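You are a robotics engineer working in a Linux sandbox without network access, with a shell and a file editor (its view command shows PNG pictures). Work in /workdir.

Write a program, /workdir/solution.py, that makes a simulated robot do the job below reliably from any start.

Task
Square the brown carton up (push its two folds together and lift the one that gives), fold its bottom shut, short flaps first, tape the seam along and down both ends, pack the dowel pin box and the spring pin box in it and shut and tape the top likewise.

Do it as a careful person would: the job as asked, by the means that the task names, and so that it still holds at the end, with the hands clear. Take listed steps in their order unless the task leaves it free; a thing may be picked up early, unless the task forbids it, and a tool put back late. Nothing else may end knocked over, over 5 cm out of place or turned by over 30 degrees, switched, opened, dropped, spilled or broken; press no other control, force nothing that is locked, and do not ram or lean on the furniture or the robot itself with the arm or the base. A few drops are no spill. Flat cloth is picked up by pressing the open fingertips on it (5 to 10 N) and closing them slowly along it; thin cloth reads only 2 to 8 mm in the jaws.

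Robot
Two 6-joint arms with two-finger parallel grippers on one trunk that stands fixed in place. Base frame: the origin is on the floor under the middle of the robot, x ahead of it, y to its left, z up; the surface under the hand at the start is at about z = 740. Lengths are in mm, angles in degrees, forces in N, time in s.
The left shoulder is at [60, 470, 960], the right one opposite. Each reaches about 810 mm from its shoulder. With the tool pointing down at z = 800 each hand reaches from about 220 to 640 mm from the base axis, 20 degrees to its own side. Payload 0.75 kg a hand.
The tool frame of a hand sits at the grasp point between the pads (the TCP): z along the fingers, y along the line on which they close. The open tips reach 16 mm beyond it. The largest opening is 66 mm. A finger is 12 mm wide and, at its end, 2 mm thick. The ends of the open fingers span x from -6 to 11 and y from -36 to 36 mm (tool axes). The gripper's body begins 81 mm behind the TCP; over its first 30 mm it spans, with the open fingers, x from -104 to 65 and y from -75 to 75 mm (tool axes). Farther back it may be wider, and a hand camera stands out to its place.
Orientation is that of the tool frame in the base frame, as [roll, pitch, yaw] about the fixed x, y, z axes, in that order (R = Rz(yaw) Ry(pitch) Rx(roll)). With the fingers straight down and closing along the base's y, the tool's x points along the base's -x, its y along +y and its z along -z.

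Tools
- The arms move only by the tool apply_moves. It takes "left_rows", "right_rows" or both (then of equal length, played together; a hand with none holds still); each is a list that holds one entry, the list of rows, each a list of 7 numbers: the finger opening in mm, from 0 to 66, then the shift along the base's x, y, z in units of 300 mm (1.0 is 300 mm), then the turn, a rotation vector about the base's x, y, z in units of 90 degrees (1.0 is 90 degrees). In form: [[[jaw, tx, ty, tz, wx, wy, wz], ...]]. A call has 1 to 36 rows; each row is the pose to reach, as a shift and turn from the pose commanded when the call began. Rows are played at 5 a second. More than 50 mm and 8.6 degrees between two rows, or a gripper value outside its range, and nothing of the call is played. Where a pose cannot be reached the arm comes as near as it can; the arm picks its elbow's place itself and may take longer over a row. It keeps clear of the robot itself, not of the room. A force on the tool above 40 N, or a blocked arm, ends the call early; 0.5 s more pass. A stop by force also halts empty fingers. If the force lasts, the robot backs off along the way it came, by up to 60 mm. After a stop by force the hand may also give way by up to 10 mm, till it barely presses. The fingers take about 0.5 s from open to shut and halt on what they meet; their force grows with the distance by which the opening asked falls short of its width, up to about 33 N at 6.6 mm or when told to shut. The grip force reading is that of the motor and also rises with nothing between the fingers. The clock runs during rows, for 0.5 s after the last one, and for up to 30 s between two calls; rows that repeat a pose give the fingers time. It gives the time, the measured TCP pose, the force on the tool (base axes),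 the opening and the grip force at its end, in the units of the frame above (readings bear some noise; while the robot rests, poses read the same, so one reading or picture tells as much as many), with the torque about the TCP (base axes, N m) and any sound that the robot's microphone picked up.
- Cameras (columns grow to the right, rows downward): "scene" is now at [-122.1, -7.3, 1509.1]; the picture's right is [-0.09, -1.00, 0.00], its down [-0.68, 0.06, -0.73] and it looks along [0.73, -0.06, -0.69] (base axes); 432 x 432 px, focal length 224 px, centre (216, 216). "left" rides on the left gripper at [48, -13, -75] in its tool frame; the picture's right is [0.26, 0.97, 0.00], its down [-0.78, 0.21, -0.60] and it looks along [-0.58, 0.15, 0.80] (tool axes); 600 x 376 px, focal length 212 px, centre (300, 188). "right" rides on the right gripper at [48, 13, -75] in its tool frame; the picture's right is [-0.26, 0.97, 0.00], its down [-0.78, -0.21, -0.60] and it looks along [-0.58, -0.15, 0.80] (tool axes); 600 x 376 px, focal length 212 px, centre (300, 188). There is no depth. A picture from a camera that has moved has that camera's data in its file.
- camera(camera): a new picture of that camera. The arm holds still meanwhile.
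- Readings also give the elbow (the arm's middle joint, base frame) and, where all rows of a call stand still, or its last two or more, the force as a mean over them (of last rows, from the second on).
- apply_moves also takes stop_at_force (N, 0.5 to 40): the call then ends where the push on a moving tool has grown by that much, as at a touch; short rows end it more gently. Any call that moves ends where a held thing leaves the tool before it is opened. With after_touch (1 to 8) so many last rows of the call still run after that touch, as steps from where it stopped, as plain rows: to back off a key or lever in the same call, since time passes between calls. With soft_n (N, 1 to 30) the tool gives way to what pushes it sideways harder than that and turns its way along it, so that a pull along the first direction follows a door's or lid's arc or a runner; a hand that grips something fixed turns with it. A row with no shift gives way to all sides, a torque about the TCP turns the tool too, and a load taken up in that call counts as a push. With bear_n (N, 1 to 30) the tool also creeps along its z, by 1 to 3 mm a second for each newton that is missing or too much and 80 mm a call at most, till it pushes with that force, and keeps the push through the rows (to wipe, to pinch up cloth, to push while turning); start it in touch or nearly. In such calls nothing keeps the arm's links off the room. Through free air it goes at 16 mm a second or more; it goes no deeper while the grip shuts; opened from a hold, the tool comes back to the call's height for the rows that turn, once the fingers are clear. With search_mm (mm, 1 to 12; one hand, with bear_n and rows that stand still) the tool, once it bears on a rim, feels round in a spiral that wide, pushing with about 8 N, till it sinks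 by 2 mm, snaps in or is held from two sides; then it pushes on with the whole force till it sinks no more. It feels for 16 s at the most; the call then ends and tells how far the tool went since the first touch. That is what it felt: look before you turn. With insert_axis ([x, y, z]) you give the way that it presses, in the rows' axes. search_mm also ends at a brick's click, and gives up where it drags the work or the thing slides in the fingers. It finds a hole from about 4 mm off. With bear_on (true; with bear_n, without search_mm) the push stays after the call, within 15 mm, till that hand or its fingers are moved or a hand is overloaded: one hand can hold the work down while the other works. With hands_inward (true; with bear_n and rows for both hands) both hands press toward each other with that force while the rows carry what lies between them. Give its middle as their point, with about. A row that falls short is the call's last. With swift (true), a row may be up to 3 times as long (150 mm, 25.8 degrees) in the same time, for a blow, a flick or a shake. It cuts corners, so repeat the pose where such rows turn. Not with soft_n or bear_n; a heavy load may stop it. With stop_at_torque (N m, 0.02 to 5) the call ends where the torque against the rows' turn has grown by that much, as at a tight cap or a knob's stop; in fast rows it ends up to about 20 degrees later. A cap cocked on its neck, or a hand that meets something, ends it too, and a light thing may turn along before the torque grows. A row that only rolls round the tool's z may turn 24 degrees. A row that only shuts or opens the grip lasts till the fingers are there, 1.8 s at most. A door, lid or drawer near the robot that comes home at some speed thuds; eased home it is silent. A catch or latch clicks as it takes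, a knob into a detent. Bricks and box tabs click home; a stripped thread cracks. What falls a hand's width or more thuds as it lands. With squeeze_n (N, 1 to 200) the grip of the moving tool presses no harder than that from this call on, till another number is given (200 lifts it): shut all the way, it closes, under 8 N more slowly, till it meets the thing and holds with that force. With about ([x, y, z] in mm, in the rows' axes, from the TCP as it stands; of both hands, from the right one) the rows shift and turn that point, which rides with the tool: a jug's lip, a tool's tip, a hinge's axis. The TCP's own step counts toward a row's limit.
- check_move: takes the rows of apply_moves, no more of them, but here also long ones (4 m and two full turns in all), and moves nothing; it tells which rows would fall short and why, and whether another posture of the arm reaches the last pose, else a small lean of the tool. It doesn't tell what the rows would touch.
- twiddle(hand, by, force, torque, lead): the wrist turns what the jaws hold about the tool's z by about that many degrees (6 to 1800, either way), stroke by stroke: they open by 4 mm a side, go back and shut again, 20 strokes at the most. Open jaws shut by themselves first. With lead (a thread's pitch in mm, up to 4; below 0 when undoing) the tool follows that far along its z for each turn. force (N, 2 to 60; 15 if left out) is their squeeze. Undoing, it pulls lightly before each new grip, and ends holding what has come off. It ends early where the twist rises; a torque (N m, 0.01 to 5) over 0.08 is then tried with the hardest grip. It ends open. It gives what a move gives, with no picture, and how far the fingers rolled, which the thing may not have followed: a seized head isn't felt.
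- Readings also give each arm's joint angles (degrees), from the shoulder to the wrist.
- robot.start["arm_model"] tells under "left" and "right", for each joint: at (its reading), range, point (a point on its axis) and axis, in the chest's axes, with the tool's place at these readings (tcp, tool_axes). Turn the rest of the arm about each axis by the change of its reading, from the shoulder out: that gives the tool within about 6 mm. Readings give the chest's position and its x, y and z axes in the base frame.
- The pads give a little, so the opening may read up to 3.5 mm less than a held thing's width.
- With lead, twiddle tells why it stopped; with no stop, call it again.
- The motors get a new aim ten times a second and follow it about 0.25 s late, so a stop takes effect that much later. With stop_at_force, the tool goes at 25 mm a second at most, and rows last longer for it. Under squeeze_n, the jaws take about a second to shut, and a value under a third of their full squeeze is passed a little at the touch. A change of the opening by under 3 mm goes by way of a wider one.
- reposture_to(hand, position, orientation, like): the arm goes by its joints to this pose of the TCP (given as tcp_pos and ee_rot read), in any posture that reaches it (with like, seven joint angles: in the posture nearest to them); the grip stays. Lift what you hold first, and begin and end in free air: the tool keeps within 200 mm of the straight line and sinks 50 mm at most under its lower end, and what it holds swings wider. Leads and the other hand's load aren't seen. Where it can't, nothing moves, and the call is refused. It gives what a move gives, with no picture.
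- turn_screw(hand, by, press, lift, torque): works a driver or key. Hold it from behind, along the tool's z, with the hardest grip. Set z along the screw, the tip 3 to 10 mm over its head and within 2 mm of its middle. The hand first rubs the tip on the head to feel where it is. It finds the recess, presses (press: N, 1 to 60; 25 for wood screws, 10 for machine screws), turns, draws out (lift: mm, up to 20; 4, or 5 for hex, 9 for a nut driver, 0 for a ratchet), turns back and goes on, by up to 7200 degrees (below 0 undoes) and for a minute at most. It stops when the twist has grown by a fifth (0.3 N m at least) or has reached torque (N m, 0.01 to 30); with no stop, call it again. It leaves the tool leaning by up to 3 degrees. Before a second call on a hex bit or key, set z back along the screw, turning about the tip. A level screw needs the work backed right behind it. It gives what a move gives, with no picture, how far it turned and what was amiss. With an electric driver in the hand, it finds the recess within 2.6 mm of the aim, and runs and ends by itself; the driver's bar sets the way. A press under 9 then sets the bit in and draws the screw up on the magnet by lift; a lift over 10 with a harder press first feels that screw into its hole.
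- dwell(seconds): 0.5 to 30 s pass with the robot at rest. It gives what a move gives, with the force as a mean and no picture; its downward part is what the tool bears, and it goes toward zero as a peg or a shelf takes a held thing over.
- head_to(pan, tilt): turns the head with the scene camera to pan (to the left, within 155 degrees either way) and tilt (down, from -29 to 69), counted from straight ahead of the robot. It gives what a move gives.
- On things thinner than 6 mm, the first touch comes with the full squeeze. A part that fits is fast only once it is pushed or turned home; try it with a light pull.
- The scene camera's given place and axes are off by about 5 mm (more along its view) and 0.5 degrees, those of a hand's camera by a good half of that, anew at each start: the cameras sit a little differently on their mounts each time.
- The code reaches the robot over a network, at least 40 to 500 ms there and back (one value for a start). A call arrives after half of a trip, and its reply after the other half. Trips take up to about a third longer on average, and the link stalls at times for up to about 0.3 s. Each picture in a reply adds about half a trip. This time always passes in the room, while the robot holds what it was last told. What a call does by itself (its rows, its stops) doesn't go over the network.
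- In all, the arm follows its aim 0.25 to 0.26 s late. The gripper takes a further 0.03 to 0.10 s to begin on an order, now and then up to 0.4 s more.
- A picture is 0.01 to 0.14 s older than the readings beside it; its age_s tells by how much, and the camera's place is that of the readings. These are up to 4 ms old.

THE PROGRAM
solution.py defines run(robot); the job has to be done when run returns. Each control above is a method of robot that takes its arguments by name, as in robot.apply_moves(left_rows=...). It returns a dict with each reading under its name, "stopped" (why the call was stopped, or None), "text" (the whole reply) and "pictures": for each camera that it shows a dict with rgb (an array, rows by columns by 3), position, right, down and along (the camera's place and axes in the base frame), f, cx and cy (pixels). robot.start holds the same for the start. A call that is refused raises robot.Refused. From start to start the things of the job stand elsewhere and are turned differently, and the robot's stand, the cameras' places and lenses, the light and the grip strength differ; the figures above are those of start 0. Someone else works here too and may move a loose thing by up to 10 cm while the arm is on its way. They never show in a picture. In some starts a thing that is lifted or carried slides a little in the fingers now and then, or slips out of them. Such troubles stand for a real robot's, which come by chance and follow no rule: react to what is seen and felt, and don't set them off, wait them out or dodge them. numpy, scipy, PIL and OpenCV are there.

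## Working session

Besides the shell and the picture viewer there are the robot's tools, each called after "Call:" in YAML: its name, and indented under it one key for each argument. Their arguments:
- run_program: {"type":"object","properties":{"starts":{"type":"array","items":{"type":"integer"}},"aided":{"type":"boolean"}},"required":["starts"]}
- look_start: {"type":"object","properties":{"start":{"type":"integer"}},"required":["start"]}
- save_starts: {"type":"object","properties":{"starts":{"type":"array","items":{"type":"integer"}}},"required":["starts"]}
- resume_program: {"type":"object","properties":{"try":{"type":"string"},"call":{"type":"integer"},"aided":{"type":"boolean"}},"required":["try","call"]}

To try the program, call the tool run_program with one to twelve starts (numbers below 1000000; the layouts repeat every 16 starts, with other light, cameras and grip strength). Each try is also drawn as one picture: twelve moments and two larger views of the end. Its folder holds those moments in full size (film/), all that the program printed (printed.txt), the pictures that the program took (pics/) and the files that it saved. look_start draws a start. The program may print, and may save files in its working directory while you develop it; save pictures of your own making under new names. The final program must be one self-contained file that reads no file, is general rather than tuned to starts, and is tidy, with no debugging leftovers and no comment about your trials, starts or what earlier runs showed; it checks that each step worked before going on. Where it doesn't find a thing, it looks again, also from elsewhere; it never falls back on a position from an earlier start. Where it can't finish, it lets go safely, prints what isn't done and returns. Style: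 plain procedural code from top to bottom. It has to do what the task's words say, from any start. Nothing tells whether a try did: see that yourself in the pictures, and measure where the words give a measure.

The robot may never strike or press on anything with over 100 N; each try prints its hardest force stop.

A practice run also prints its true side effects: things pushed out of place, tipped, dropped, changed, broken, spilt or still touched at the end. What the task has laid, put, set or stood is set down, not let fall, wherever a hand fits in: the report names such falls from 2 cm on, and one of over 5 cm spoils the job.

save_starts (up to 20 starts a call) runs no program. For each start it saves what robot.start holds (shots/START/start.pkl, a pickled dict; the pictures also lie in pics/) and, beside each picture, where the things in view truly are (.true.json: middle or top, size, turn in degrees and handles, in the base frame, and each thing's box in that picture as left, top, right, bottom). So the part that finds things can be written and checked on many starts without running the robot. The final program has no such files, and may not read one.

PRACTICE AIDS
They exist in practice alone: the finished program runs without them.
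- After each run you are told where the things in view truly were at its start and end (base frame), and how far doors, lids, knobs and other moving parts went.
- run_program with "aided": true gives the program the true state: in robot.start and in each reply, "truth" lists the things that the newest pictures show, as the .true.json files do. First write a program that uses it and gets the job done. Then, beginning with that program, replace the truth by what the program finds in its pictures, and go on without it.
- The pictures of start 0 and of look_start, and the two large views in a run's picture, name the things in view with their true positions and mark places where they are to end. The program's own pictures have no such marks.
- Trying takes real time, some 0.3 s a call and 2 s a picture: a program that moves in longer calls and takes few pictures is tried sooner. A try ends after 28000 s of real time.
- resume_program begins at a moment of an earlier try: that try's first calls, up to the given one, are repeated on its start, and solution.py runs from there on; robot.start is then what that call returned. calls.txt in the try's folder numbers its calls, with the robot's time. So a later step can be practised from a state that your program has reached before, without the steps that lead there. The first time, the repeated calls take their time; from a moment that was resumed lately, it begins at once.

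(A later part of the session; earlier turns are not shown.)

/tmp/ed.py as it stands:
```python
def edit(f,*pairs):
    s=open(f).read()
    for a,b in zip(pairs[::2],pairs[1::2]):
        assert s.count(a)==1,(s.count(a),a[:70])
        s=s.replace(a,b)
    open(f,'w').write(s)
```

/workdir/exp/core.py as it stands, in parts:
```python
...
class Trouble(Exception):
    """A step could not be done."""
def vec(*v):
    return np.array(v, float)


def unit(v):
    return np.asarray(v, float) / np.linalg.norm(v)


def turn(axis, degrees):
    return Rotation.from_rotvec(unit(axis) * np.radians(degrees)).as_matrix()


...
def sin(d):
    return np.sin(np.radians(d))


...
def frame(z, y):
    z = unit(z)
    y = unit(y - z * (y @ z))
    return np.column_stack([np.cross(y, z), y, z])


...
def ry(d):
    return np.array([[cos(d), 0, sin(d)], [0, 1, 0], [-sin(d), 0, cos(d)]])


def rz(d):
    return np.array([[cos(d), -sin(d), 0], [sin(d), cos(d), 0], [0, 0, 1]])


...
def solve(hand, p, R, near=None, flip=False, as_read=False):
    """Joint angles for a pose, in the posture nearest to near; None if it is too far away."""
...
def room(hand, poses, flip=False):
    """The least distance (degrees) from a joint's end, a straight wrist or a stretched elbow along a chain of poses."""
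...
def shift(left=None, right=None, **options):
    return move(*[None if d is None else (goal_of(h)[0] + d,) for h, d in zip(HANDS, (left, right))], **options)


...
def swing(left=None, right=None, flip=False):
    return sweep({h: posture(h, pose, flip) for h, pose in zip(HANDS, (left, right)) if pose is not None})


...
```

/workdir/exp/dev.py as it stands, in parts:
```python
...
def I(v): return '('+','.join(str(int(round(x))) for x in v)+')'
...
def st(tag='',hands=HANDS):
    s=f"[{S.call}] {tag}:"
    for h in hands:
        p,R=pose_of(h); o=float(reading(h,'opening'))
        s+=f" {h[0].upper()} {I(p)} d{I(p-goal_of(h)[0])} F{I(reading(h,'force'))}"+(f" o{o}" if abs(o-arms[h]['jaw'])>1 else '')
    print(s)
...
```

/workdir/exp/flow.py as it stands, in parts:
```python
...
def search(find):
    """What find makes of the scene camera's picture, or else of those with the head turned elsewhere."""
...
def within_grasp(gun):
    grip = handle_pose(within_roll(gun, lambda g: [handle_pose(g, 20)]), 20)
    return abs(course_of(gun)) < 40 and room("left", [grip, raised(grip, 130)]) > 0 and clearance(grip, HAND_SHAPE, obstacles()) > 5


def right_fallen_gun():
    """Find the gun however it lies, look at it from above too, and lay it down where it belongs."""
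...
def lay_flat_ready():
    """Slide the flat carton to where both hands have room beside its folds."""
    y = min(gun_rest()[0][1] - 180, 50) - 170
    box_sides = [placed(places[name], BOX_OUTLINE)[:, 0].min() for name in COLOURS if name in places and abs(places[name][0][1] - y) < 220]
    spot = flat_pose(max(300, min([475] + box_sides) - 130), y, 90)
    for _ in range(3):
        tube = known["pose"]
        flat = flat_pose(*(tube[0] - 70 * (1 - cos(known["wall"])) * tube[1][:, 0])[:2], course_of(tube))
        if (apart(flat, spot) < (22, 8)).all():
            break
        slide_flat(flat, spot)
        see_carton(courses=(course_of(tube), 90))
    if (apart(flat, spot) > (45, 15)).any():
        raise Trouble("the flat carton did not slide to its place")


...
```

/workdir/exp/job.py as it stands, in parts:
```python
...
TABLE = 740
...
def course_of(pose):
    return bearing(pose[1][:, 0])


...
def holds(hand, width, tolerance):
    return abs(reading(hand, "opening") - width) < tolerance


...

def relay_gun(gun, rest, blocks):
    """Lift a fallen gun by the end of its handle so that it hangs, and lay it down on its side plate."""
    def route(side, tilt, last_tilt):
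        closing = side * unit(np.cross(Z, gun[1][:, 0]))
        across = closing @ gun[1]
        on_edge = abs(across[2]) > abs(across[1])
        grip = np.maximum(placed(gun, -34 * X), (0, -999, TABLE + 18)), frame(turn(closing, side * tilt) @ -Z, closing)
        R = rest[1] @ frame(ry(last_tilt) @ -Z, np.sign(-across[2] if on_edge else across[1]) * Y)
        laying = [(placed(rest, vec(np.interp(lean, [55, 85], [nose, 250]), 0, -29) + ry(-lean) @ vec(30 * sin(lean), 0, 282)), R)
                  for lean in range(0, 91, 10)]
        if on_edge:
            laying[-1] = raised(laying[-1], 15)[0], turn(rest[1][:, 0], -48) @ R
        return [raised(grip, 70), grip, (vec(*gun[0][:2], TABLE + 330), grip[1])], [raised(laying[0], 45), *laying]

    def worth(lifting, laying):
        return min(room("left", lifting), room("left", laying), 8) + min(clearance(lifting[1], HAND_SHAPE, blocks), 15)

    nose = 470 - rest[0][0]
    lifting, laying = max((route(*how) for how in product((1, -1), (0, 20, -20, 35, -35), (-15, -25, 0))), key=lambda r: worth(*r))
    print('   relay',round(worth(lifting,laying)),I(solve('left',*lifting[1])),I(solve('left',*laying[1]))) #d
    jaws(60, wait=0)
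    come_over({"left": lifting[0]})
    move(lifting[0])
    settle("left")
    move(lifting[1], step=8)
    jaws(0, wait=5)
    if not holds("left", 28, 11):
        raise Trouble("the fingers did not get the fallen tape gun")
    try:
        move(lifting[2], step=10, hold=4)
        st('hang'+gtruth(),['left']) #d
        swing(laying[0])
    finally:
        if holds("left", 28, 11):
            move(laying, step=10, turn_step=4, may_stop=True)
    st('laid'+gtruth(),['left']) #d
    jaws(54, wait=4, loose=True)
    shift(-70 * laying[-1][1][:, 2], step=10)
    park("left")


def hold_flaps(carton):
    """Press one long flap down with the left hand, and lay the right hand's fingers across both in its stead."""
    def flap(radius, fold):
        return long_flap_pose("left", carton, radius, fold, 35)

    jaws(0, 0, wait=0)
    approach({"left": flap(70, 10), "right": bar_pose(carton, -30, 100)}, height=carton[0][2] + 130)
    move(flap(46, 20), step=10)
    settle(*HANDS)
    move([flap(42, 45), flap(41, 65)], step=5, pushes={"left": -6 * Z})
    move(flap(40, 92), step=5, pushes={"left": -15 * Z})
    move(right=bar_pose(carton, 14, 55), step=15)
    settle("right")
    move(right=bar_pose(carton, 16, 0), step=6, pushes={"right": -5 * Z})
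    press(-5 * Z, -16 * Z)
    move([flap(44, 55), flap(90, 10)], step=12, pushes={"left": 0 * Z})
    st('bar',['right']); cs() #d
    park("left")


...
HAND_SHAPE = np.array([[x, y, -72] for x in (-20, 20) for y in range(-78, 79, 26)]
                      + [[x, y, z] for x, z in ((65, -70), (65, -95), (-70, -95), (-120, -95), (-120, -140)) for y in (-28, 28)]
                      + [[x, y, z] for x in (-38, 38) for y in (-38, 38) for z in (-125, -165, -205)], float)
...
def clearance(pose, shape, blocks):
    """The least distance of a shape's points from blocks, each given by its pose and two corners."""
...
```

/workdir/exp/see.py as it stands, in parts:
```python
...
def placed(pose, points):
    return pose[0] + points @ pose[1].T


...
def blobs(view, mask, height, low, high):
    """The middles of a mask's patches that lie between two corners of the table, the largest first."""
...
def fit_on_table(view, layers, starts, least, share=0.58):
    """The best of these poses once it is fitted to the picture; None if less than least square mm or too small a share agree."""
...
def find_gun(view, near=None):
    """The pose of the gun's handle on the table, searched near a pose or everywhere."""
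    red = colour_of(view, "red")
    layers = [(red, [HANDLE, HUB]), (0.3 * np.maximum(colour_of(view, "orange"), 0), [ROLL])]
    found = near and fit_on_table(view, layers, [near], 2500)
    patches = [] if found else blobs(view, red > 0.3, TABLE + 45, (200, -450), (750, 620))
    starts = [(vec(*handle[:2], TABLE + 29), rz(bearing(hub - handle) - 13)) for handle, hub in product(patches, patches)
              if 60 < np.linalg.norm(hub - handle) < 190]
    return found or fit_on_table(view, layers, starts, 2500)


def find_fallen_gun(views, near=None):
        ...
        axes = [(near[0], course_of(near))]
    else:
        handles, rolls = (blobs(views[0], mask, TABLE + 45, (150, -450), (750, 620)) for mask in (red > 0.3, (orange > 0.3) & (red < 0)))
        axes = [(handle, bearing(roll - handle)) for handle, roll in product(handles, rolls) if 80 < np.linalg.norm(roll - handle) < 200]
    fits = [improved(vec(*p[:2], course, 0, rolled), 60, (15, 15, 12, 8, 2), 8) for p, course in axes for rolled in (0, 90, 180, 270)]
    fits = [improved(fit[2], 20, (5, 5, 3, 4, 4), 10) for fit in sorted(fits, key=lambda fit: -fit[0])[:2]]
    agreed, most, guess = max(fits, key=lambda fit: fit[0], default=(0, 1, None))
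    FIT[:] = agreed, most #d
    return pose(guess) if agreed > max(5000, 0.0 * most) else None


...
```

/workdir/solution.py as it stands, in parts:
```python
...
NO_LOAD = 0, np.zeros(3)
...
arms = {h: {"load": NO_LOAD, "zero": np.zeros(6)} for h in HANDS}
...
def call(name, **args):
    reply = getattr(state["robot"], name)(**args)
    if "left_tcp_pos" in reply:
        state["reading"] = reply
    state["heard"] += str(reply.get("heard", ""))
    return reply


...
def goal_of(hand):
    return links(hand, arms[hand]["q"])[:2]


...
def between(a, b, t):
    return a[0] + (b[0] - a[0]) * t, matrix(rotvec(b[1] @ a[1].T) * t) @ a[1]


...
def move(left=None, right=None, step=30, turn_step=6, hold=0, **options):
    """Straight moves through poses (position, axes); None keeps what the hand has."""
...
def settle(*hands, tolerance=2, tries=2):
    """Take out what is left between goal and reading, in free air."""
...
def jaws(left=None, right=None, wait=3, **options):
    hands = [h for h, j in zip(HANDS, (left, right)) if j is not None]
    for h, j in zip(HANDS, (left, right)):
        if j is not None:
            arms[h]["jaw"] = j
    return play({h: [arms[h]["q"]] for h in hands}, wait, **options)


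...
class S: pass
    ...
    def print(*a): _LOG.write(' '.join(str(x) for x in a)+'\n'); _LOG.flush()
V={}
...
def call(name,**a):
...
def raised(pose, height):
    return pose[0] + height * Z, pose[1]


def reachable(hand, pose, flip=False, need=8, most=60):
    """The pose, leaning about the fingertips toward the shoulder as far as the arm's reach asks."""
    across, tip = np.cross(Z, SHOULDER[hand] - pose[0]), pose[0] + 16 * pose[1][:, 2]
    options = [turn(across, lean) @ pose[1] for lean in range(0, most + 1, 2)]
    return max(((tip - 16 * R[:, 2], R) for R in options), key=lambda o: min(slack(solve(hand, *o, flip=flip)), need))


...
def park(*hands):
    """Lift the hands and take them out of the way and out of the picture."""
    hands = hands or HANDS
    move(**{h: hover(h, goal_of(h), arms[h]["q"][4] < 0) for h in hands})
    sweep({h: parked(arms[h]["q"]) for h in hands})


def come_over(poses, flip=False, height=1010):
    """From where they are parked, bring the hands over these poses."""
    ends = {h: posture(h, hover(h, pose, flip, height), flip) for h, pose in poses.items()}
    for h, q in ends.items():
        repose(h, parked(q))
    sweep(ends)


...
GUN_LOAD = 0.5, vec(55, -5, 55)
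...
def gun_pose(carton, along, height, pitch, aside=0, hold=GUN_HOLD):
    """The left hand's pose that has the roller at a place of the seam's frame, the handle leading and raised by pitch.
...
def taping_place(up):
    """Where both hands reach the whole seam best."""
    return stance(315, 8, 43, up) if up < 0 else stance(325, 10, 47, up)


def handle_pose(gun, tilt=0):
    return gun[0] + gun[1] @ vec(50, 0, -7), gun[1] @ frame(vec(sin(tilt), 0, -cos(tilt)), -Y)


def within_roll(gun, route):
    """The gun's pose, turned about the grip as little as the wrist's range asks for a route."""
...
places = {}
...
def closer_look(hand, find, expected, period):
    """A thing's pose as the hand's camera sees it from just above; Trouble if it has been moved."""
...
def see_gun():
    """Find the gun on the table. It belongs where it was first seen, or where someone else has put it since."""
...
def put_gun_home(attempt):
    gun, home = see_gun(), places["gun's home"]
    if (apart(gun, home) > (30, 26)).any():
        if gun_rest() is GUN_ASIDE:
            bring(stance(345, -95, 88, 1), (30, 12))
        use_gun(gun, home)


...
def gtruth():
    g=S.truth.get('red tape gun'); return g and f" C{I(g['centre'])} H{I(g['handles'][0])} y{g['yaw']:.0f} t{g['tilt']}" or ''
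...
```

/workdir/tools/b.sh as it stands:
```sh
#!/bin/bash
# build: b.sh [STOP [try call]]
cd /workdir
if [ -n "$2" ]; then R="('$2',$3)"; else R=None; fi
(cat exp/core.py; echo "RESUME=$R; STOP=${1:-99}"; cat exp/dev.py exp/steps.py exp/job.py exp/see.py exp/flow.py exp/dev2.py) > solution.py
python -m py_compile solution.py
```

```bash
cd /workdir && cat exp/dev.py exp/steps.py exp/x2.py; cat tools/s3.sh; ls runs | tail -20
```

```text
import pickle, os, copy
np.set_printoptions(precision=1, suppress=True, linewidth=200)
class S: pass
_LOG=open('log.txt','w') if __name__!='offline' else None
if _LOG:
    def print(*a): _LOG.write(' '.join(str(x) for x in a)+'\n'); _LOG.flush()
V={}
def I(v): return '('+','.join(str(int(round(x))) for x in v)+')'
def upd(r):
    if 'truth' in r:
        new={t['name'].replace('brown carton ',''):t for t in r['truth']}; anyc=any('carton' in t['name'] for t in new.values())
        S.truth={**{k:t for k,t in S.truth.items() if not(anyc and 'carton' in t['name'])},**new}
def mark(): S.hist[S.call]=copy.deepcopy((arms,V,{k:v for k,v in state.items() if k not in('robot','reading')}))
_call=call; _play=play
def call(name,**a):
    r=_call(name,**a); S.call+=1; upd(r); mark()
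    S.reads[S.call]=dict({k:v for k,v in r.items() if k not in('pictures','truth','text')},truth=S.truth)
    odd=[f'{k}: {v}' for k,v in r.items() if not k.startswith(('left_','right_','left joints','right joints','chest','head','time','truth','pictures','text','stop','taken'))]
    if odd: print('   '+' '.join(o[:110] for o in odd if 'stops so far' not in o).replace('heard: ','~'))
    if name=='camera':
        c=a['camera']; P=r['pictures'][c]; tag=getattr(S,'tag',None) or __import__('sys')._getframe(2).f_code.co_name; S.tag=None
        S.rec.append(dict(tag=tag,cam=c,pic=P,call=S.call,truth=S.truth,zero={h:arms[h]['zero'] for h in HANDS},load=arms['left']['load'],shift=state['picture shift'],last={k:v for k,v in state['reading'].items() if k not in('pictures','truth','text')}))
    if r.get('stopped'): print(f'   [{S.call}] STOP',r['stopped'][:90])
    return r
def play(*a,**k):
    ok=_play(*a,**k); mark(); return ok
def pic(c,tag=None):
    S.tag=tag; return look(c)
def st(tag='',hands=HANDS):
    s=f"[{S.call}] {tag}:"
    for h in hands:
        p,R=pose_of(h); o=float(reading(h,'opening'))
        s+=f" {h[0].upper()} {I(p)} d{I(p-goal_of(h)[0])} F{I(reading(h,'force'))}"+(f" o{o}" if abs(o-arms[h]['jaw'])>1 else '')
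    print(s)
def cart():
    T=S.truth; th=[T[n]['now'] if n!='back wall' else 180-T[n]['now'] for n in('left wall','right wall','back wall') if n in T]
    th=np.mean(th) if th else 90; d=vec(-cos(th),sin(th),0); n=vec(sin(th),cos(th),0)
    L0,R0=vec(100,0,0),vec(-100,0,0)
    W={'front':vec(0,-1.75,0),'right':R0+70*d-1.75*n,'left':L0+70*d+1.75*n,'back':140*d+vec(0,1.75,0)}
    P={'right':R0,'back':R0+140*d,'left':L0+140*d}; M=[];O=[]
    for w,c in W.items():
        k='brown carton' if w=='front' else w+' wall'
        if k in T:
            M.append(c);O.append(T[k]['centre'])
            if w in P: M.append(P[w]);O.append(T[k]['pivot'])
        for e,s in(('top',1),('bottom',-1)):
            k=f'{w} {e} flap'
            if k in T: M.append(c+Z*s*(50.5 if w in('front','back') else 46.5));O.append(T[k]['pivot'])
    if len(M)<3 or np.linalg.matrix_rank(np.array(M)-np.mean(M,0),tol=1)<2:
        t=T['brown carton']; a=heading(t['yaw']+180); p=vec(*t['centre']); print('     (front wall only)',t)
        up=0 if p[2]<760 else 1 if p[2]<830 else -1
        c=up*Z if up else np.cross(a,Z); R=np.column_stack([a,np.cross(c,a),c]); return p+71.75*R[:,1]*(1 if up==0 else V.get('fs',1)),R,th
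    M=np.array(M);O=np.array(O,float)
    R=Rotation.align_vectors(O-O.mean(0),M-M.mean(0))[0].as_matrix()
    return O.mean(0)+R@(70*d-M.mean(0)),R,th
def cs(tag=''):
    try: p,R,th=cart()
    except Exception: print('     no carton'); return
    fl=' '.join(''.join(w[0] for w in n.split()[:2])+f"={t['now']:.0f}" for n,t in sorted(S.truth.items()) if 'flap' in n and abs(t['now'])>1.5)
    print(f'     {tag} C{I(p)} a{I(100*R[:,0])} c{I(100*R[:,2])} th{th:.0f} {fl}')
def tr(*names):
    print('      ',' '.join(f"{n[-7:]}:"+I(t.get('centre',t.get('top')))+''.join(f" {k}{t[k]:.0f}" for k in('yaw','tilt') if k in t) for n,t in S.truth.items() if n in names))
def run(robot):
    S.hist={}; S.reads={}; S.call=0; S.rec=[]; S.truth={}
    state['robot']=robot; state['reading']=robot.start; upd(robot.start)
    if RESUME:
        S.call=RESUME[1]; f=f'/workdir/{RESUME[0]}/state.pkl'
        if os.path.exists(f): S.hist=pickle.load(open(f,'rb'))
    saved=S.hist.get(S.call)
    if 'left_tcp_pos' not in robot.start: call('dwell',seconds=0.5)
    if saved and len(saved)>=2:
        if len(saved)>2: state.update(saved[2])
        for h in HANDS: arms[h].update(saved[0][h])
        V.update(saved[1])
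    else:
        for h in HANDS:
            adopt(h); arms[h]['jaw']=float(np.clip(reading(h,'opening'),0,66))
    try: main()
    except Exception:
        import traceback; print('EXC',' | '.join(f'{f.name}:{f.line[:60]}' for f in traceback.extract_tb(__import__('sys').exc_info()[2])[-3:]),traceback.format_exc().splitlines()[-1])
    finally:
        mark(); pickle.dump(S.rec,open('rec.pkl','wb')); pickle.dump(S.hist,open('state.pkl','wb')); pickle.dump(S.reads,open('reads.pkl','wb'))
FIT=[0,0]
def cam_axes(h):
    s=SIDE[h]; C=np.array([[0.26*s,0.97,0],[-0.78,0.21*s,-0.60],[-0.58,0.15*s,0.80]]).T
    U,_,W=np.linalg.svd(C); return vec(48,-13*s,-75),U@W
def viewpose(h,eye,target,down,up=25):
    c,C=cam_axes(h); W=frame(target-eye,down)@rx(-up); R=W@C.T
    return eye-R@c,R

def best_view(h,eye,tg,up=22):
    d=unit(tg-eye); e=unit(np.cross(d,[0.3,0.2,1]))
    return max((viewpose(h,eye,tg,turn(d,k)@e,up) for k in range(0,360,15)),key=lambda P:min(room(h,[P]),25)+0.3*min(P[0][2]-820,40))
def gun_true():
    g=S.truth.get('red tape gun')
    if not g or 'handles' not in g: return None
    C=np.array(g['centre'],float); H=np.array(g['handles'][0],float); gy=-pose_of('left')[1][:,1]
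    gx=unit(C-H-20*gy); G0=np.column_stack([gx,unit(gy-gx*(gx@gy)),unit(np.cross(gx,gy))])
    f=lambda w:(lambda G:np.r_[G@vec(93,20,0)-(C-H),(np.degrees(np.arccos(G[2,2]))-g['tilt'])*2,5*(G[:,1]-gy)])(matrix(w)@G0)
    G=matrix(least_squares(f,np.zeros(3)).x)@G0
    return H+G@vec(236,-26,0),G
def true_pose():
    p,R,th=cart(); R=R if R[0,0]+R[1,0]>0 else R@rz(180)
    return p,R
def true_stance():
    p,R=true_pose(); return stance(p[0],p[1],bearing(R[:,0]),int(round(R[2,2])))
def true_flat():
    t=S.truth['inside']; R=rz(t['yaw']+90); return vec(*t['top'][:2],750)+R@vec(45,-70,0),R
def wall(): return cart()[2]
def gs(carton,tag,hold):
    r=gun_true(); p,R=felt('left'); t=carton[1][:,0]; A=np.array([t,np.cross(Z,t),Z]); c=cart()[0]+TOP*Z
    ro,G=r
    print(f"[{S.call}] {tag} felt{I(A@(p+R@hold[0]-carton[0]-TOP*Z))} true{I(A@(ro-c))} al{np.degrees(np.arctan2(-G[2,0],-G[:,0]@t)):.0f} gz{I(np.degrees([G[:,2]@t,G[2,2]]))}")
def true_gun():
    g=S.truth['red tape gun']; R=rz(g['yaw']-2); return vec(*g['handles'][0]),R
def true_box(n):
    t=S.truth[n+' pin box']; return vec(*t['centre'][:2],BOX_TOP),rz(t['yaw'])
def look0(tag=None):
    pic('scene',tag); call('dwell',seconds=.5); cs('@'+(tag or ''))

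def dbg_carry(k,pose,n):
    p,R,th=cart(); R=R if R[:,0]@pose[1][:,0]>0 else R@rz(180); a=pose[1][:,0]
    F=(reading('left','force')-reading('right','force'))@a/2
    S.line=(S.line if k else '   ')+f" [{k} F{F:.0f} g{(tip_of('left')-tip_of('right'))@a:.0f} th{th:.0f} w{I(np.degrees(rotvec(R@pose[1].T)))}]"*(k%3==0 or k==n-1)
    if k==n-1 or (tip_of('left')-tip_of('right'))@a<190: print(S.line,I(p-pose[0]))

def hang_true():
    ro,G=gun_true(); p,R=felt('left'); return I(R.T@(ro-p))+I(np.degrees(rotvec(R.T@G@GUN_HOLD[1].T)))
def see_hold():
    ro,G=gun_true(); p,R=felt('left'); print('   hold',hang_true()); return R.T@(ro-p),R.T@G

def see_ends():
    c=true_stance(); t=c[1][:,0]; top=c[0]+TOP*Z
    for h,k in(('left',1),('right',-1)):
        P=best_view(h,top+k*t*215+Z*(45 if k>0 else 75)+(k<0)*np.cross(t,Z)*60,top+k*t*100-Z*25)
        try:
            come_over({h:P}); move(**{h:P}); pic(h,'end'); park(h)
        except Trouble as e: print(e)

def gtruth():
    call('dwell',seconds=1); g=S.truth['red tape gun']; return f"C{I(g['centre'])} H{I(np.array(g['handles'][0])-g['centre'])} y{g['yaw']:.0f} t{g['tilt']}"
def drops(attempt):
    home=see_gun(); C=taping_place(-1); k0=int(home[0][1])
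    todo=[('level',130),('level',230),('level',320),('down',130),('down',220),('down',330),('t',0),('t',1)]
    for n in range(8):
        how,z=todo[(n if n<3 else 3+(n+k0)%5)]
        gun=see_gun()
        if apart(gun,home)[0]>40 or apart(gun,home)[1]>15: take_gun(gun); put_gun(home); gun=see_gun()
        grip=handle_pose(within_roll(gun,lambda g:[raised(handle_pose(g,20),z) for z in (0,130)]),20)
        jaws(60,wait=0); come_over({'left':grip}); move([raised(grip,80),raised(grip,45)]); settle('left')
        g=closer_look('left',find_gun,gun,360); g=within_roll(g,lambda g:[raised(handle_pose(g,20),z) for z in (0,130)]); grip=handle_pose(g,20)
        move([raised(grip,35),grip],step=10); jaws(0,wait=5); arms['left']['load']=GUN_LOAD
        if how=='level': move([raised(grip,85),raised(handle_pose(g,46),130),raised(handle_pose(g,46),z)],step=10,hold=2)
        elif how=='down': move(raised(grip,z),step=12,hold=2)
        else:
            move(reachable('left',raised(grip,330),need=30),step=15); e=gun_pose(C,0,110,60,200); move(between(goal_of('left'),e,.5+.5*z),step=25,turn_step=5)
        a=gtruth(); arms['left']['load']=NO_LOAD; jaws(26,wait=3,loose=True); jaws(60,loose=True); park('left'); print('DROP',how,z,a,'->',gtruth()); pic('scene','fallen')
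        if S.truth['red tape gun']['tilt']>5: break
    t=S.truth['red tape gun']; p=vec(*t['handles'][0]); pose=reachable('left',fingertips(p+130*Z,-Z,Y)); come_over({'left':pose}); move(pose); pic('left','fallen')
STEPS=(('drops',drops),)
_p=persist
def persist(n,s): return _p(n,s,1)
#!/bin/bash
# s3.sh RUNPREFIX: troubles and doubtful readings
cd /workdir
for d in runs/$1*; do echo "## $(basename $d) $(grep '^==' $d/log.txt | tail -1 | cut -d' ' -f2) $(grep -E 'Not done|is packed' $d/log.txt | cut -c1-13) $(awk '/^==/{s=$2} (s==4||s==13)&&/left the tool/{next} /Trouble|While|EXC|STOP|NARROW|   at |news|   cal |thud|crack/{print s ":" $0} /   tape /{print s ":T",$(NF-4),$(NF-2),$NF} /   in /{print s ":" $0}' $d/log.txt | sed -E 's/Trouble while [^:]*:/!/; s/stopped in row [0-9]+ \((.)[a-z]* hand\): the force.*/F\1/; s/stopped in row [0-9]+ \((.)[a-z]* hand\): the held.*/slip\1/; s/:[0-9]{3,4}//g; s/ (move|play|sweep):?//g; s/STOP//; s/\.0//g; s/[\x27]//g; s/ +/ /g' | cut -c1-90 | tr '\n' ';' | cut -c1-${2:-700})"; done
090_start214
090_start8
091_start216
091_start218
091_start225
091_start230
092_start218
092_start230
093_start218
093_start225
094_start231
094_start233
094_start235
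094_start236
094_start237
094_start239
095_start13
095_start2
095_start7
095_start9
```

```bash
cd /workdir && python - <<'E'
exec(open('/workdir/tools/ed.py').read())
edit('exp/see.py','max(5000, 0.0 * most)','max(5000, 0.3 * most)',
 'fit_on_table(view, layers, [near], 2500)\n    patches = [] if found else blobs(view, red','fit_on_table(view, layers, [near], 2500, 0.7)\n    patches = [] if found else blobs(view, red',
 'return found or fit_on_table(view, layers, starts, 2500)','return found or fit_on_table(view, layers, starts, 2500, 0.7)')
E
cat tools/ed.py; grep -h "closer" runs/094*/log.txt | awk '{print $NF}' | tr '\n' ' '
cat > exp/x3.py <<'E'

def drop(attempt):
    n=V['n']=V.get('n',-1)+1
    home=places["gun's home"]; C=taping_place(-1); k0=int(home[0][1])
    todo=[('down',130),('down',220),('down',330),('t',0),('level',230),('level',320)]
    how,z=todo[(n+k0)%6]
    gun=see_gun()
    grip=handle_pose(within_roll(gun,lambda g:[raised(handle_pose(g,20),z) for z in (0,130)]),20)
    jaws(60,wait=0); come_over({'left':grip}); move([raised(grip,80),raised(grip,45)]); settle('left')
    g=closer_look('left',find_gun,gun,360); g=within_roll(g,lambda g:[raised(handle_pose(g,20),z) for z in (0,130)]); grip=handle_pose(g,20)
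    move([raised(grip,35),grip],step=10); jaws(0,wait=5); arms['left']['load']=GUN_LOAD
    if how=='level': move([raised(grip,85),raised(handle_pose(g,46),130),raised(handle_pose(g,46),z)],step=10,hold=2)
    elif how=='down': move(reachable('left',raised(grip,z)),step=12,hold=2)
    else:
        move(reachable('left',raised(grip,330),need=30),step=15); e=gun_pose(C,0,110,60,200); move(between(goal_of('left'),e,.5+.5*z),step=25,turn_step=5)
    a=gtruth(); arms['left']['load']=NO_LOAD; jaws(26,wait=3,loose=True); jaws(60,loose=True); park('left'); call('dwell',seconds=.5); print('DROP',how,z,a,'->',gtruth())
    places.pop('gun')
def recover(attempt):
    see_gun(); print('OK',gtruth())
def back(attempt):
    put_gun_home(attempt)
STEPS=(STEPS[0],)+(('drop',drop),('recover',recover),('back',back))*4
E
tools/b.sh && cat exp/x3.py >> solution.py
```

```text
def edit(f,*pairs):
    s=open(f).read()
    for a,b in zip(pairs[::2],pairs[1::2]):
        assert s.count(a)==1,(s.count(a),a[:70])
        s=s.replace(a,b)
    open(f,'w').write(s)
(5152,5482) (3103,3329) (3169,3386) (5849,6098) (6535,6746) (2418,2510) (3139,3302) (6121,6310) (7793,7974) (2165,2319) (2305,2481) (8255,8435) (6217,6608) (6779,7133) (2327,2578) (2019,2297) (6764,7083) (7349,7807) (5389,5623) (2324,2409) (2880,3318) (7001,7276) (9026,9412) (2746,2864) (1895,2143) (2488,2771) (9751,10081) 
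```

Call:
run_program:
  starts: [242,247]
  aided: true

```text
start 242: the program ran to its end; ended at 382 s after 243 calls; force stops 0; side effects: none; picture: runs/096_start242/film.png
truly, at the start (base frame, mm): brown carton middle [350.0, 57.0, 742.0], turned -98.0 degrees; dowel pin box middle [594.0, 161.0, 757.0], turned 121.0 degrees; brown carton inside top [306.0, 63.0, 813.0], turned -98.0 degrees; spring pin box middle [483.0, -173.0, 757.0], turned 66.0 degrees; red tape gun middle [415.0, 339.0, 769.0], turned 2.0 degrees; brown carton left wall middle [354.0, 87.0, 748.0], turned to 2.0 degrees (shut 90.0, open 0.0); brown carton left bottom flap middle [273.0, 98.0, 748.0], turned to 0.0 degrees (shut 90.0, open 0.0); brown carton back bottom flap middle [245.0, -70.0, 751.0], turned to 0.0 degrees (shut 90.0, open 0.0); brown carton back wall middle [331.0, -82.0, 751.0], turned to 178.0 degrees (shut 90.0, open 0.0); brown carton left top flap middle [436.0, 75.0, 748.0], turned to 0.0 degrees (shut 90.0, open 0.0); brown carton front bottom flap middle [265.0, 69.0, 742.0], turned to 0.0 degrees (shut 90.0, open 0.0); brown carton front top flap middle [436.0, 45.0, 742.0], turned to 0.0 degrees (shut 90.0, open 0.0); brown carton back top flap middle [416.0, -94.0, 751.0], turned to 0.0 degrees (shut 90.0, open 0.0)
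truly, at the end (base frame, mm): brown carton middle [309.0, -44.0, 742.0], turned -89.0 degrees; dowel pin box middle [594.0, 161.0, 757.0], turned 121.0 degrees; brown carton inside top [265.0, -44.0, 813.0], turned -89.0 degrees; spring pin box middle [483.0, -173.0, 757.0], turned 66.0 degrees; red tape gun middle [294.0, 222.0, 767.0], turned 57.0 degrees
truly, parts that move: brown carton left wall turns from 90 (shut) to 0 (open) degrees: 2 at the start, 2 to 2 on the way, 2 at the end; brown carton left bottom flap turns from 90 (shut) to 0 (open) degrees: 0 at the start, 0 to 0 on the way, 0 at the end; brown carton back bottom flap turns from 90 (shut) to 0 (open) degrees: 0 at the start, 0 to 0 on the way, 0 at the end; brown carton back wall turns from 90 (shut) to 0 (open) degrees: 178 at the start, 178 to 178 on the way, 178 at the end; brown carton left top flap turns from 90 (shut) to 0 (open) degrees: 0 at the start, 0 to 0 on the way, 0 at the end; brown carton front bottom flap turns from 90 (shut) to 0 (open) degrees: 0 at the start, 0 to 0.2 on the way, 0.2 at the end; brown carton front top flap turns from 90 (shut) to 0 (open) degrees: 0 at the start, 0 to 0 on the way, 0 at the end; brown carton back top flap turns from 90 (shut) to 0 (open) degrees: 0 at the start, 0 to 0 on the way, 0 at the end

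start 247: the program ran to its end; ended at 538 s after 342 calls; force stops 0; side effects: tape gun is still touched; picture: runs/096_start247/film.png
truly, at the start (base frame, mm): brown carton middle [318.0, 100.0, 742.0], turned -91.0 degrees; dowel pin box middle [618.0, 151.0, 757.0], turned 77.0 degrees; brown carton inside top [273.0, 100.0, 813.0], turned -91.0 degrees; spring pin box middle [618.0, -65.0, 757.0], turned -155.0 degrees; red tape gun middle [415.0, 339.0, 769.0], turned 2.0 degrees; brown carton left top flap middle [401.0, 128.0, 748.0], turned to 0.0 degrees (shut 90.0, open 0.0); brown carton left wall middle [318.0, 130.0, 748.0], turned to 2.0 degrees (shut 90.0, open 0.0); brown carton front top flap middle [404.0, 98.0, 742.0], turned to 0.0 degrees (shut 90.0, open 0.0); brown carton left bottom flap middle [236.0, 131.0, 748.0], turned to 0.0 degrees (shut 90.0, open 0.0); feed unit base middle [562.0, -690.0, 803.0], turned -90.0 degrees; bronze bush middle [502.0, -832.0, 757.0], turned 90.0 degrees; feed roller middle [502.0, -492.0, 759.0], turned 90.0 degrees; short sleeve middle [562.0, -548.0, 763.0], turned 90.0 degrees; short sleeve middle [562.0, -832.0, 763.0], turned 90.0 degrees; brown carton back top flap middle [402.0, -42.0, 751.0], turned to 0.0 degrees (shut 90.0, open 0.0); feed roller middle [502.0, -888.0, 759.0], turned 90.0 degrees
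truly, at the end (base frame, mm): brown carton middle [341.0, -45.0, 742.0], turned -90.0 degrees; dowel pin box middle [618.0, 151.0, 757.0], turned 77.0 degrees; brown carton inside top [296.0, -45.0, 814.0], turned -90.0 degrees; spring pin box middle [618.0, -65.0, 757.0], turned -155.0 degrees; red tape gun middle [217.0, 126.0, 766.0], turned 82.0 degrees
truly, parts that move: brown carton left top flap turns from 90 (shut) to 0 (open) degrees: 0 at the start, 0 to 0 on the way, 0 at the end; brown carton left wall turns from 90 (shut) to 0 (open) degrees: 2 at the start, 2 to 2 on the way, 2 at the end; brown carton front top flap turns from 90 (shut) to 0 (open) degrees: 0 at the start, 0 to 0 on the way, 0 at the end; brown carton left bottom flap turns from 90 (shut) to 0 (open) degrees: 0 at the start, 0 to 0 on the way, 0 at the end; brown carton back top flap turns from 90 (shut) to 0 (open) degrees: 0 at the start, 0 to 0 on the way, 0 at the end; brown carton back wall turns from 90 (shut) to 0 (open) degrees: 178 at the start, 178 to 178 on the way, 178 at the end; brown carton back bottom flap turns from 90 (shut) to 0 (open) degrees: 0 at the start, 0 to 0 on the way, 0 at the end; brown carton front bottom flap turns from 90 (shut) to 0 (open) degrees: 0.2 at the start, 0.2 to 0.2 on the way, 0.2 at the end
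```

```bash
cd /workdir && for s in 242 247; do echo "## $s"; sed -n '/^== 1 /,$p' runs/096_start$s/log.txt | grep -v -E "fit \(|closer|^== " | cut -c1-190 | head -42; done
```

```text
## 242
   gun (323,321,769) 1 e(1,3,1)
   ~thud
DROP t 0  C(295,302,1116) H(276,245,1189) y56 t51 ->  C(294,222,767) H(228,153,761) y57 t176
   fallen (228,155,759) (10,1,-99) (5671,10842)  C(294,222,767) H(228,153,761) y57 t176
   fallen (231,153,762) (14,6,-99) (17824,28967) 60
   relay 0 (67,28,113,-2,40,-54) (23,5,91,-8,72,25)
   left hand out of reach, approached as far as the arm can: row 7 (row 7: the arm would meet the robot's body; s
Trouble while recover: a pose was out of reach
    at recover:2228 see_gun:1820 right_fallen_gun:1812 relay_gun:1066 move:277 play:385 call 110
     (front wall only) {'name': 'brown carton', 'centre': [309.0, -44.0, 742.0], 'size': [200.0, 101.0, 4.0], 'yaw': -89.0, 'tilt': 0, 'foot_top_z': [740.0, 743.0]}
   fallen (229,156,759) (11,3,-99) (5674,11015)  C(294,222,767) H(228,153,761) y57 t176
   fallen (229,152,763) (17,6,-98) (17442,29291) 61
   relay 0 (67,28,113,-2,40,-53) (23,5,91,-8,72,25)
   left hand out of reach, approached as far as the arm can: row 7 (row 7: the arm would meet the robot's body; s
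Trouble while recover: a pose was out of reach
    at recover:2228 see_gun:1820 right_fallen_gun:1812 relay_gun:1066 move:277 play:385 call 142
     (front wall only) {'name': 'brown carton', 'centre': [309.0, -44.0, 742.0], 'size': [200.0, 101.0, 4.0], 'yaw': -89.0, 'tilt': 0, 'foot_top_z': [740.0, 743.0]}
   fallen (228,156,759) (11,1,-99) (5632,11074)  C(294,222,767) H(228,153,761) y57 t176
   fallen (230,154,762) (16,5,-99) (17736,29034) 60
   relay 0 (67,28,113,-2,40,-54) (23,5,91,-8,72,25)
   left hand out of reach, approached as far as the arm can: row 7 (row 7: the arm would meet the robot's body; s
Trouble while recover: a pose was out of reach
    at recover:2228 see_gun:1820 right_fallen_gun:1812 relay_gun:1066 move:277 play:385 call 174
     (front wall only) {'name': 'brown carton', 'centre': [309.0, -44.0, 742.0], 'size': [200.0, 101.0, 4.0], 'yaw': -89.0, 'tilt': 0, 'foot_top_z': [740.0, 743.0]}
   fallen (226,153,761) (12,4,-99) (5774,10876)  C(294,222,767) H(228,153,761) y57 t176
   fallen (230,153,763) (16,7,-98) (17639,29038) 61
   relay 0 (67,28,113,-2,40,-54) (23,5,91,-8,72,25)
   left hand out of reach, approached as far as the arm can: row 7 (row 7: the arm would meet the robot's body; s
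Trouble while recover: a pose was out of reach
    at recover:2228 see_gun:1820 right_fallen_gun:1812 relay_gun:1066 move:277 play:385 call 206
     (front wall only) {'name': 'brown carton', 'centre': [309.0, -44.0, 742.0], 'size': [200.0, 101.0, 4.0], 'yaw': -89.0, 'tilt': 0, 'foot_top_z': [740.0, 743.0]}
   fallen (229,155,759) (11,3,-99) (5719,10837)  C(294,222,767) H(228,153,761) y57 t176
   fallen (228,152,766) (21,6,-98) (17490,30132) 62
   relay 0 (67,28,113,-2,41,-52) (23,5,91,-8,72,25)
   left hand out of reach, approached as far as the arm can: row 7 (row 7: the arm would meet the robot's body; s
Trouble while recover: a pose was out of reach
    at recover:2228 see_gun:1820 right_fallen_gun:1812 relay_gun:1066 move:277 play:385 call 238
Not done: recover, back, drop, recover, back, drop, recover, back, drop, recover, back
## 247
   gun (325,326,769) 1 e(3,8,1)
   ~thud
DROP down 220  C(417,340,991) H(324,321,993) y1 t1 ->  C(416,251,786) H(327,269,758) y-11 t90
   fallen (287,250,827) (-21,97,-8) (11830,13953)  C(416,251,786) H(327,269,758) y-11 t90
   fallen (328,274,758) (10,97,-22) (32557,39925) -10
   relay 23 (39,20,131,1,31,28) (19,14,77,1,90,19)
[113] hang C(371,264,934) H(329,271,1019) y-9 t90: L (318,277,1072) d(-9,4,2) F(-8,4,-10) o33.7
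[116] laid C(423,335,797) H(330,319,784) y2 t41: L (300,320,796) d(7,-5,11) F(-8,0,5) o33.7
   gun (334,278,769) 20 e(2,8,1)
OK  C(413,320,769) H(332,270,769) y21 t0
   gun (333,279,769) 20 e(1,9,1)
[133] gun: L (381,300,763) d(1,8,3) F(0,1,5) o22.0
   lifted 22.0 32.4 (138,27,122)(-2,-1,-1)
   gun (326,331,769) 3 e(3,7,1)
   gun (326,331,769) 3 e(3,7,1)
   ~thud
DROP down 330  C(418,349,1097) H(326,327,1113) y3 t10 ->  C(435,192,769) H(416,99,769) y68 t0
   fallen (410,104,782) (-5,6,100) (13345,14761)  C(435,192,769) H(416,99,769) y68 t0
   fallen (419,100,768) (1,5,100) (33932,40548) 65
   relay 23 (37,46,82,46,55,72) (21,5,91,-5,72,23)
[185] hang C(414,153,929) H(414,109,1014) y67 t65: L (414,104,1069) d(-5,5,-1) F(-10,5,-10) o21.7
[188] laid C(432,345,771) H(340,323,765) y3 t4: L (296,330,775) d(3,5,5) F(-10,3,10) o22.1
   gun (342,329,769) 2 e(4,7,1)
OK  C(431,345,769) H(338,322,769) y3 t0
   gun (341,329,769) 2 e(3,7,1)
   gun (341,329,769) 2 e(3,7,1)
   ~thud
DROP t 0  C(306,307,1115) H(286,242,1181) y60 t46 ->  C(217,126,766) H(187,36,757) y82 t174
Trouble while recover: the tape gun was not found
    at recover:2228 see_gun:1820 call 234
     (front wall only) {'name': 'brown carton', 'centre': [341.0, -45.0, 742.0], 'size': [200.0, 101.0, 4.0], 'yaw': -90.0, 'tilt': 0, 'foot_top_z': [740.0, 744.0]}
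Trouble while recover: the tape gun was not found
    at recover:2228 see_gun:1820 call 260
     (front wall only) {'name': 'brown carton', 'centre': [341.0, -45.0, 742.0], 'size': [200.0, 101.0, 4.0], 'yaw': -90.0, 'tilt': 0, 'foot_top_z': [740.0, 744.0]}
Trouble while recover: the tape gun was not found
    at recover:2228 see_gun:1820 call 286
     (front wall only) {'name': 'brown carton', 'centre': [341.0, -45.0, 742.0], 'size': [200.0, 101.0, 4.0], 'yaw': -90.0, 'tilt': 0, 'foot_top_z': [740.0, 744.0]}
Trouble while recover: the tape gun was not found
    at recover:2228 see_gun:1820 call 312
     (front wall only) {'name': 'brown carton', 'centre': [341.0, -45.0, 742.0], 'size': [200.0, 101.0, 4.0], 'yaw': -90.0, 'tilt': 0, 'foot_top_z': [740.0, 744.0]}
Trouble while recover: the tape gun was not found
    at recover:2228 see_gun:1820 call 338
```

```bash
cd /workdir && cp exp/job.py exp/job_D.py && cp exp/flow.py exp/flow_D.py && cp exp/see.py exp/see_D.py && grep '^==' runs/096_start242/log.txt | head -4 && python - <<'E'
s=open('exp/job.py').read()
a=s.index('def relay_gun'); b=s.index('def hold_flaps')
new='''def relay_gun(gun, rest, blocks):
    """Lift a fallen gun by the end of its handle so that it hangs, and lay it down on its side plate.

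    Where the hand has no room at that end, drag the gun into the open by the middle of its handle."""
    def route(at, side, tilt, last_tilt):
        closing = side * unit(np.cross(Z, gun[1][:, 0]))
        grip = np.maximum(placed(gun, at * X), (0, -999, TABLE + 18)), frame(turn(closing, side * tilt) @ -Z, closing)
        if at > 0:
            dragged = vec(*placed(rest, at * X)[:2], grip[0][2] + 6), rz(course_of(rest) - course_of(gun)) @ grip[1]
            return [raised(grip, 110), grip, raised(grip, 6)], [raised(grip, 6), (between(grip, dragged, 0.5)[0] + 3 * Z, grip[1]), dragged]
        across = closing @ gun[1]
        on_edge = abs(across[2]) > abs(across[1])
        R = rest[1] @ frame(ry(last_tilt) @ -Z, np.sign(-across[2] if on_edge else across[1]) * Y)
        laying = [(placed(rest, vec(np.interp(lean, [55, 85], [nose, 250]), 0, -29) + ry(-lean) @ vec(30 * sin(lean), 0, 282)), R)
                  for lean in range(0, 91, 10)]
        if on_edge:
            laying[-1] = raised(laying[-1], 15)[0], turn(rest[1][:, 0], -48) @ R
        return [raised(grip, 70), grip, (vec(*gun[0][:2], TABLE + 330), grip[1])], [raised(laying[0], 45), *laying]

    def worth(lifting, laying):
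        free = min(clearance(pose, HAND_SHAPE, blocks) for pose in lifting[:2])
        return min(room("left", lifting), room("left", laying), 8) + min(free, 15) + 10 * (len(laying) > 3)

    nose = 470 - rest[0][0]
    ways = product((-34, 45), (1, -1), (0, 20, -20, 35, -35), (-15, -25, 0))
    lifting, laying = max((route(*way) for way in ways), key=lambda r: worth(*r))
    print('   relay',len(laying),round(worth(lifting,laying)),I(solve('left',*lifting[1])),I(solve('left',*laying[1]))) #d
    jaws(60, wait=0)
    come_over({"left": lifting[0]})
    move(lifting[0])
    settle("left")
    move(lifting[1], step=8)
    jaws(0, wait=5)
    if not holds("left", 28, 11):
        raise Trouble("the fingers did not get the fallen tape gun")
    try:
        move(lifting[2], step=10, hold=4)
        st('hang'+gtruth(),['left']) #d
        swing(laying[0])
    finally:
        if holds("left", 28, 11):
            move(laying, step=10, turn_step=4, may_stop=True)
    st('laid'+gtruth(),['left']) #d
    jaws(54, wait=4, loose=True)
    shift(-70 * laying[-1][1][:, 2], step=10)
    park("left")


'''
open('exp/job.py','w').write(s[:a]+new+s[b:])
E
grep -n "def see_gun" -A16 exp/flow.py | head -5
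```

```text
== 0 getting ready @1
== 1 drop @68
== 2 recover @85
102:def see_gun():
103-    """Find the gun on the table. It belongs where it was first seen, or where someone else has put it since."""
104-    last = places.get("gun")
105-    gun = search(lambda view: find_gun(view, last))
106-    if "gun's home" in places and not last and not (gun and within_grasp(gun)):
```

```bash
cd /workdir && python - <<'E'
exec(open('/workdir/tools/ed.py').read())
edit('exp/flow.py','''    if "gun's home" in places and not last and not (gun and within_grasp(gun)):
        right_fallen_gun()
        gun = search(find_gun)
''','''    for _ in range(3):
        if "gun's home" in places and not last and not (gun and within_grasp(gun)):
            right_fallen_gun()
            gun = search(find_gun)
''')
E
sed -i "s/\*4$/*3/" exp/x3.py; tools/b.sh 99 runs/096_start242 85 && cat exp/x3.py >> solution.py
```

```text
(no output)
```

Call:
resume_program:
  try: "runs/096_start242"
  call: 85
  aided: true

```text
start 242: the program ran to its end; ended at 433 s after 180 calls; force stops 3, the hardest at 43 N; side effects: none; picture: runs/097_start242/film.png
truly, at the start (base frame, mm): brown carton middle [350.0, 57.0, 742.0], turned -98.0 degrees; dowel pin box middle [594.0, 161.0, 757.0], turned 121.0 degrees; brown carton inside top [306.0, 63.0, 813.0], turned -98.0 degrees; spring pin box middle [483.0, -173.0, 757.0], turned 66.0 degrees; red tape gun middle [415.0, 339.0, 769.0], turned 2.0 degrees; brown carton left wall middle [354.0, 87.0, 748.0], turned to 2.0 degrees (shut 90.0, open 0.0); brown carton left bottom flap middle [273.0, 98.0, 748.0], turned to 0.0 degrees (shut 90.0, open 0.0); brown carton back bottom flap middle [245.0, -70.0, 751.0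], turned to 0.0 degrees (shut 90.0, open 0.0); brown carton back wall middle [331.0, -82.0, 751.0], turned to 178.0 degrees (shut 90.0, open 0.0); brown carton left top flap middle [436.0, 75.0, 748.0], turned to 0.0 degrees (shut 90.0, open 0.0); brown carton front bottom flap middle [265.0, 69.0, 742.0], turned to 0.0 degrees (shut 90.0, open 0.0); brown carton front top flap middle [436.0, 45.0, 742.0], turned to 0.0 degrees (shut 90.0, open 0.0); brown carton back top flap middle [416.0, -94.0, 751.0], turned to 0.0 degrees (shut 90.0, open 0.0)
truly, at the end (base frame, mm): dowel pin box middle [594.0, 161.0, 757.0], turned 121.0 degrees; brown carton inside top [265.0, -44.0, 813.0], turned -89.0 degrees; spring pin box middle [483.0, -173.0, 757.0], turned 66.0 degrees; red tape gun middle [292.0, 310.0, 827.0], turned 174.0 degrees
truly, parts that move: brown carton left wall turns from 90 (shut) to 0 (open) degrees: 2 at the start, 2 to 2 on the way, 2 at the end; brown carton left bottom flap turns from 90 (shut) to 0 (open) degrees: 0 at the start, 0 to 0 on the way, 0 at the end; brown carton back bottom flap turns from 90 (shut) to 0 (open) degrees: 0 at the start, 0 to 0 on the way, 0 at the end; brown carton back wall turns from 90 (shut) to 0 (open) degrees: 178 at the start, 178 to 178 on the way, 178 at the end; brown carton left top flap turns from 90 (shut) to 0 (open) degrees: 0 at the start, 0 to 0 on the way, 0 at the end; brown carton front bottom flap turns from 90 (shut) to 0 (open) degrees: 0 at the start, 0 to 0.1 on the way, 0.1 at the end; brown carton front top flap turns from 90 (shut) to 0 (open) degrees: 0 at the start, 0 to 0 on the way, 0 at the end; brown carton back top flap turns from 90 (shut) to 0 (open) degrees: 0 at the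 start, 0 to 0 on the way, 0 at the end
```

```bash
cd /workdir && cat runs/097_start242/log.txt | grep -v -E "fit \(|closer|^== |front wall" | cut -c1-170 | head -40; ls runs/097_start242/film | head -20
```

```text
   fallen (159,350,824) (0,-100,-1) (10662,14484)  C(209,343,817) H(136,319,873) y18 t90
   fallen (143,321,870) (-36,-93,-4) (25943,30825) 19
   relay 11 33 (72,-26,151,-2,57,-90) (20,15,77,-2,90,20)
[120] hang C(184,340,953) H(158,331,1044) y18 t90: L (142,330,1074) d(-1,9,4) F(-5,5,-11) o33.7
   [122] STOP stopped in row 33 (left hand): the force on the tool passed its limit at 42 N (the reading
[122] laid C(247,318,840) H(260,318,934) y179 t90: L (283,324,965) d(-3,5,5) F(-3,1,-5) o34.1
   fallen (386,327,872) (-39,-92,2) (16255,18128)  C(298,312,827) H(347,308,908) y175 t90
   fallen (353,312,901) (-64,-76,-4) (25647,30923) 179
   relay 11 33 (27,5,110,-2,67,25) (20,15,77,-2,90,20)
[147] hang C(293,312,960) H(322,312,1050) y179 t90: L (348,316,1075) d(-5,4,5) F(1,0,-11) o33.8
   [149] STOP stopped in row 33 (left hand): the force on the tool passed its limit at 43 N (the reading
[149] laid C(246,316,840) H(259,315,934) y178 t90: L (281,321,960) d(-3,5,5) F(-3,1,-5) o33.9
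   fallen (385,322,875) (-41,-91,1) (16339,18092)  C(298,309,827) H(347,303,908) y173 t90
   fallen (353,307,902) (-65,-76,-3) (26089,31462) 177
   relay 11 33 (28,5,109,-2,67,24) (20,15,77,-2,90,20)
[173] hang C(293,311,959) H(322,309,1050) y177 t90: L (348,313,1074) d(-5,5,4) F(1,0,-11) o33.7
   [175] STOP stopped in row 33 (left hand): the force on the tool passed its limit at 43 N (the reading
[175] laid C(246,317,840) H(259,316,934) y178 t90: L (281,322,960) d(-3,5,5) F(-2,0,-4) o33.9
   gun (494,389,769) -177 e(153,84,11)
OK  C(292,310,827) H(341,305,908) y174 t90
   gun (495,389,769) -177 e(154,84,11)
[191] gun: L (440,388,764) d(-4,2,5) F(5,-2,3)
Trouble while back: the fingers did not get the tape gun's handle
    at back:2238 put_gun_home:2126 use_gun:1918 call 191
   gun (494,389,769) -176 e(153,84,12)
[208] gun: L (441,387,765) d(-4,2,6) F(-1,1,4)
Trouble while back: the fingers did not get the tape gun's handle
    at back:2238 put_gun_home:2126 use_gun:1918 call 208
   gun (494,389,769) -177 e(153,84,11)
[226] gun: L (444,385,767) d(0,-1,8) F(-8,2,3)
Trouble while back: the fingers did not get the tape gun's handle
    at back:2238 put_gun_home:2126 use_gun:1918 call 226
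   gun (494,389,769) -177 e(153,84,11)
[243] gun: L (440,388,764) d(-4,2,5) F(4,0,2)
Trouble while back: the fingers did not get the tape gun's handle
    at back:2238 put_gun_home:2126 use_gun:1918 call 243
   gun (495,389,769) -177 e(154,84,11)
[260] gun: L (441,388,766) d(-4,2,7) F(-2,1,3)
Trouble while back: the fingers did not get the tape gun's handle
    at back:2238 put_gun_home:2126 use_gun:1918 call 260
00_0s.png
01_38s.png
02_87s.png
03_125s.png
04_154s.png
05_199s.png
06_262s.png
07_312s.png
08_355s.png
09_380s.png
10_409s.png
11_433s.png
```

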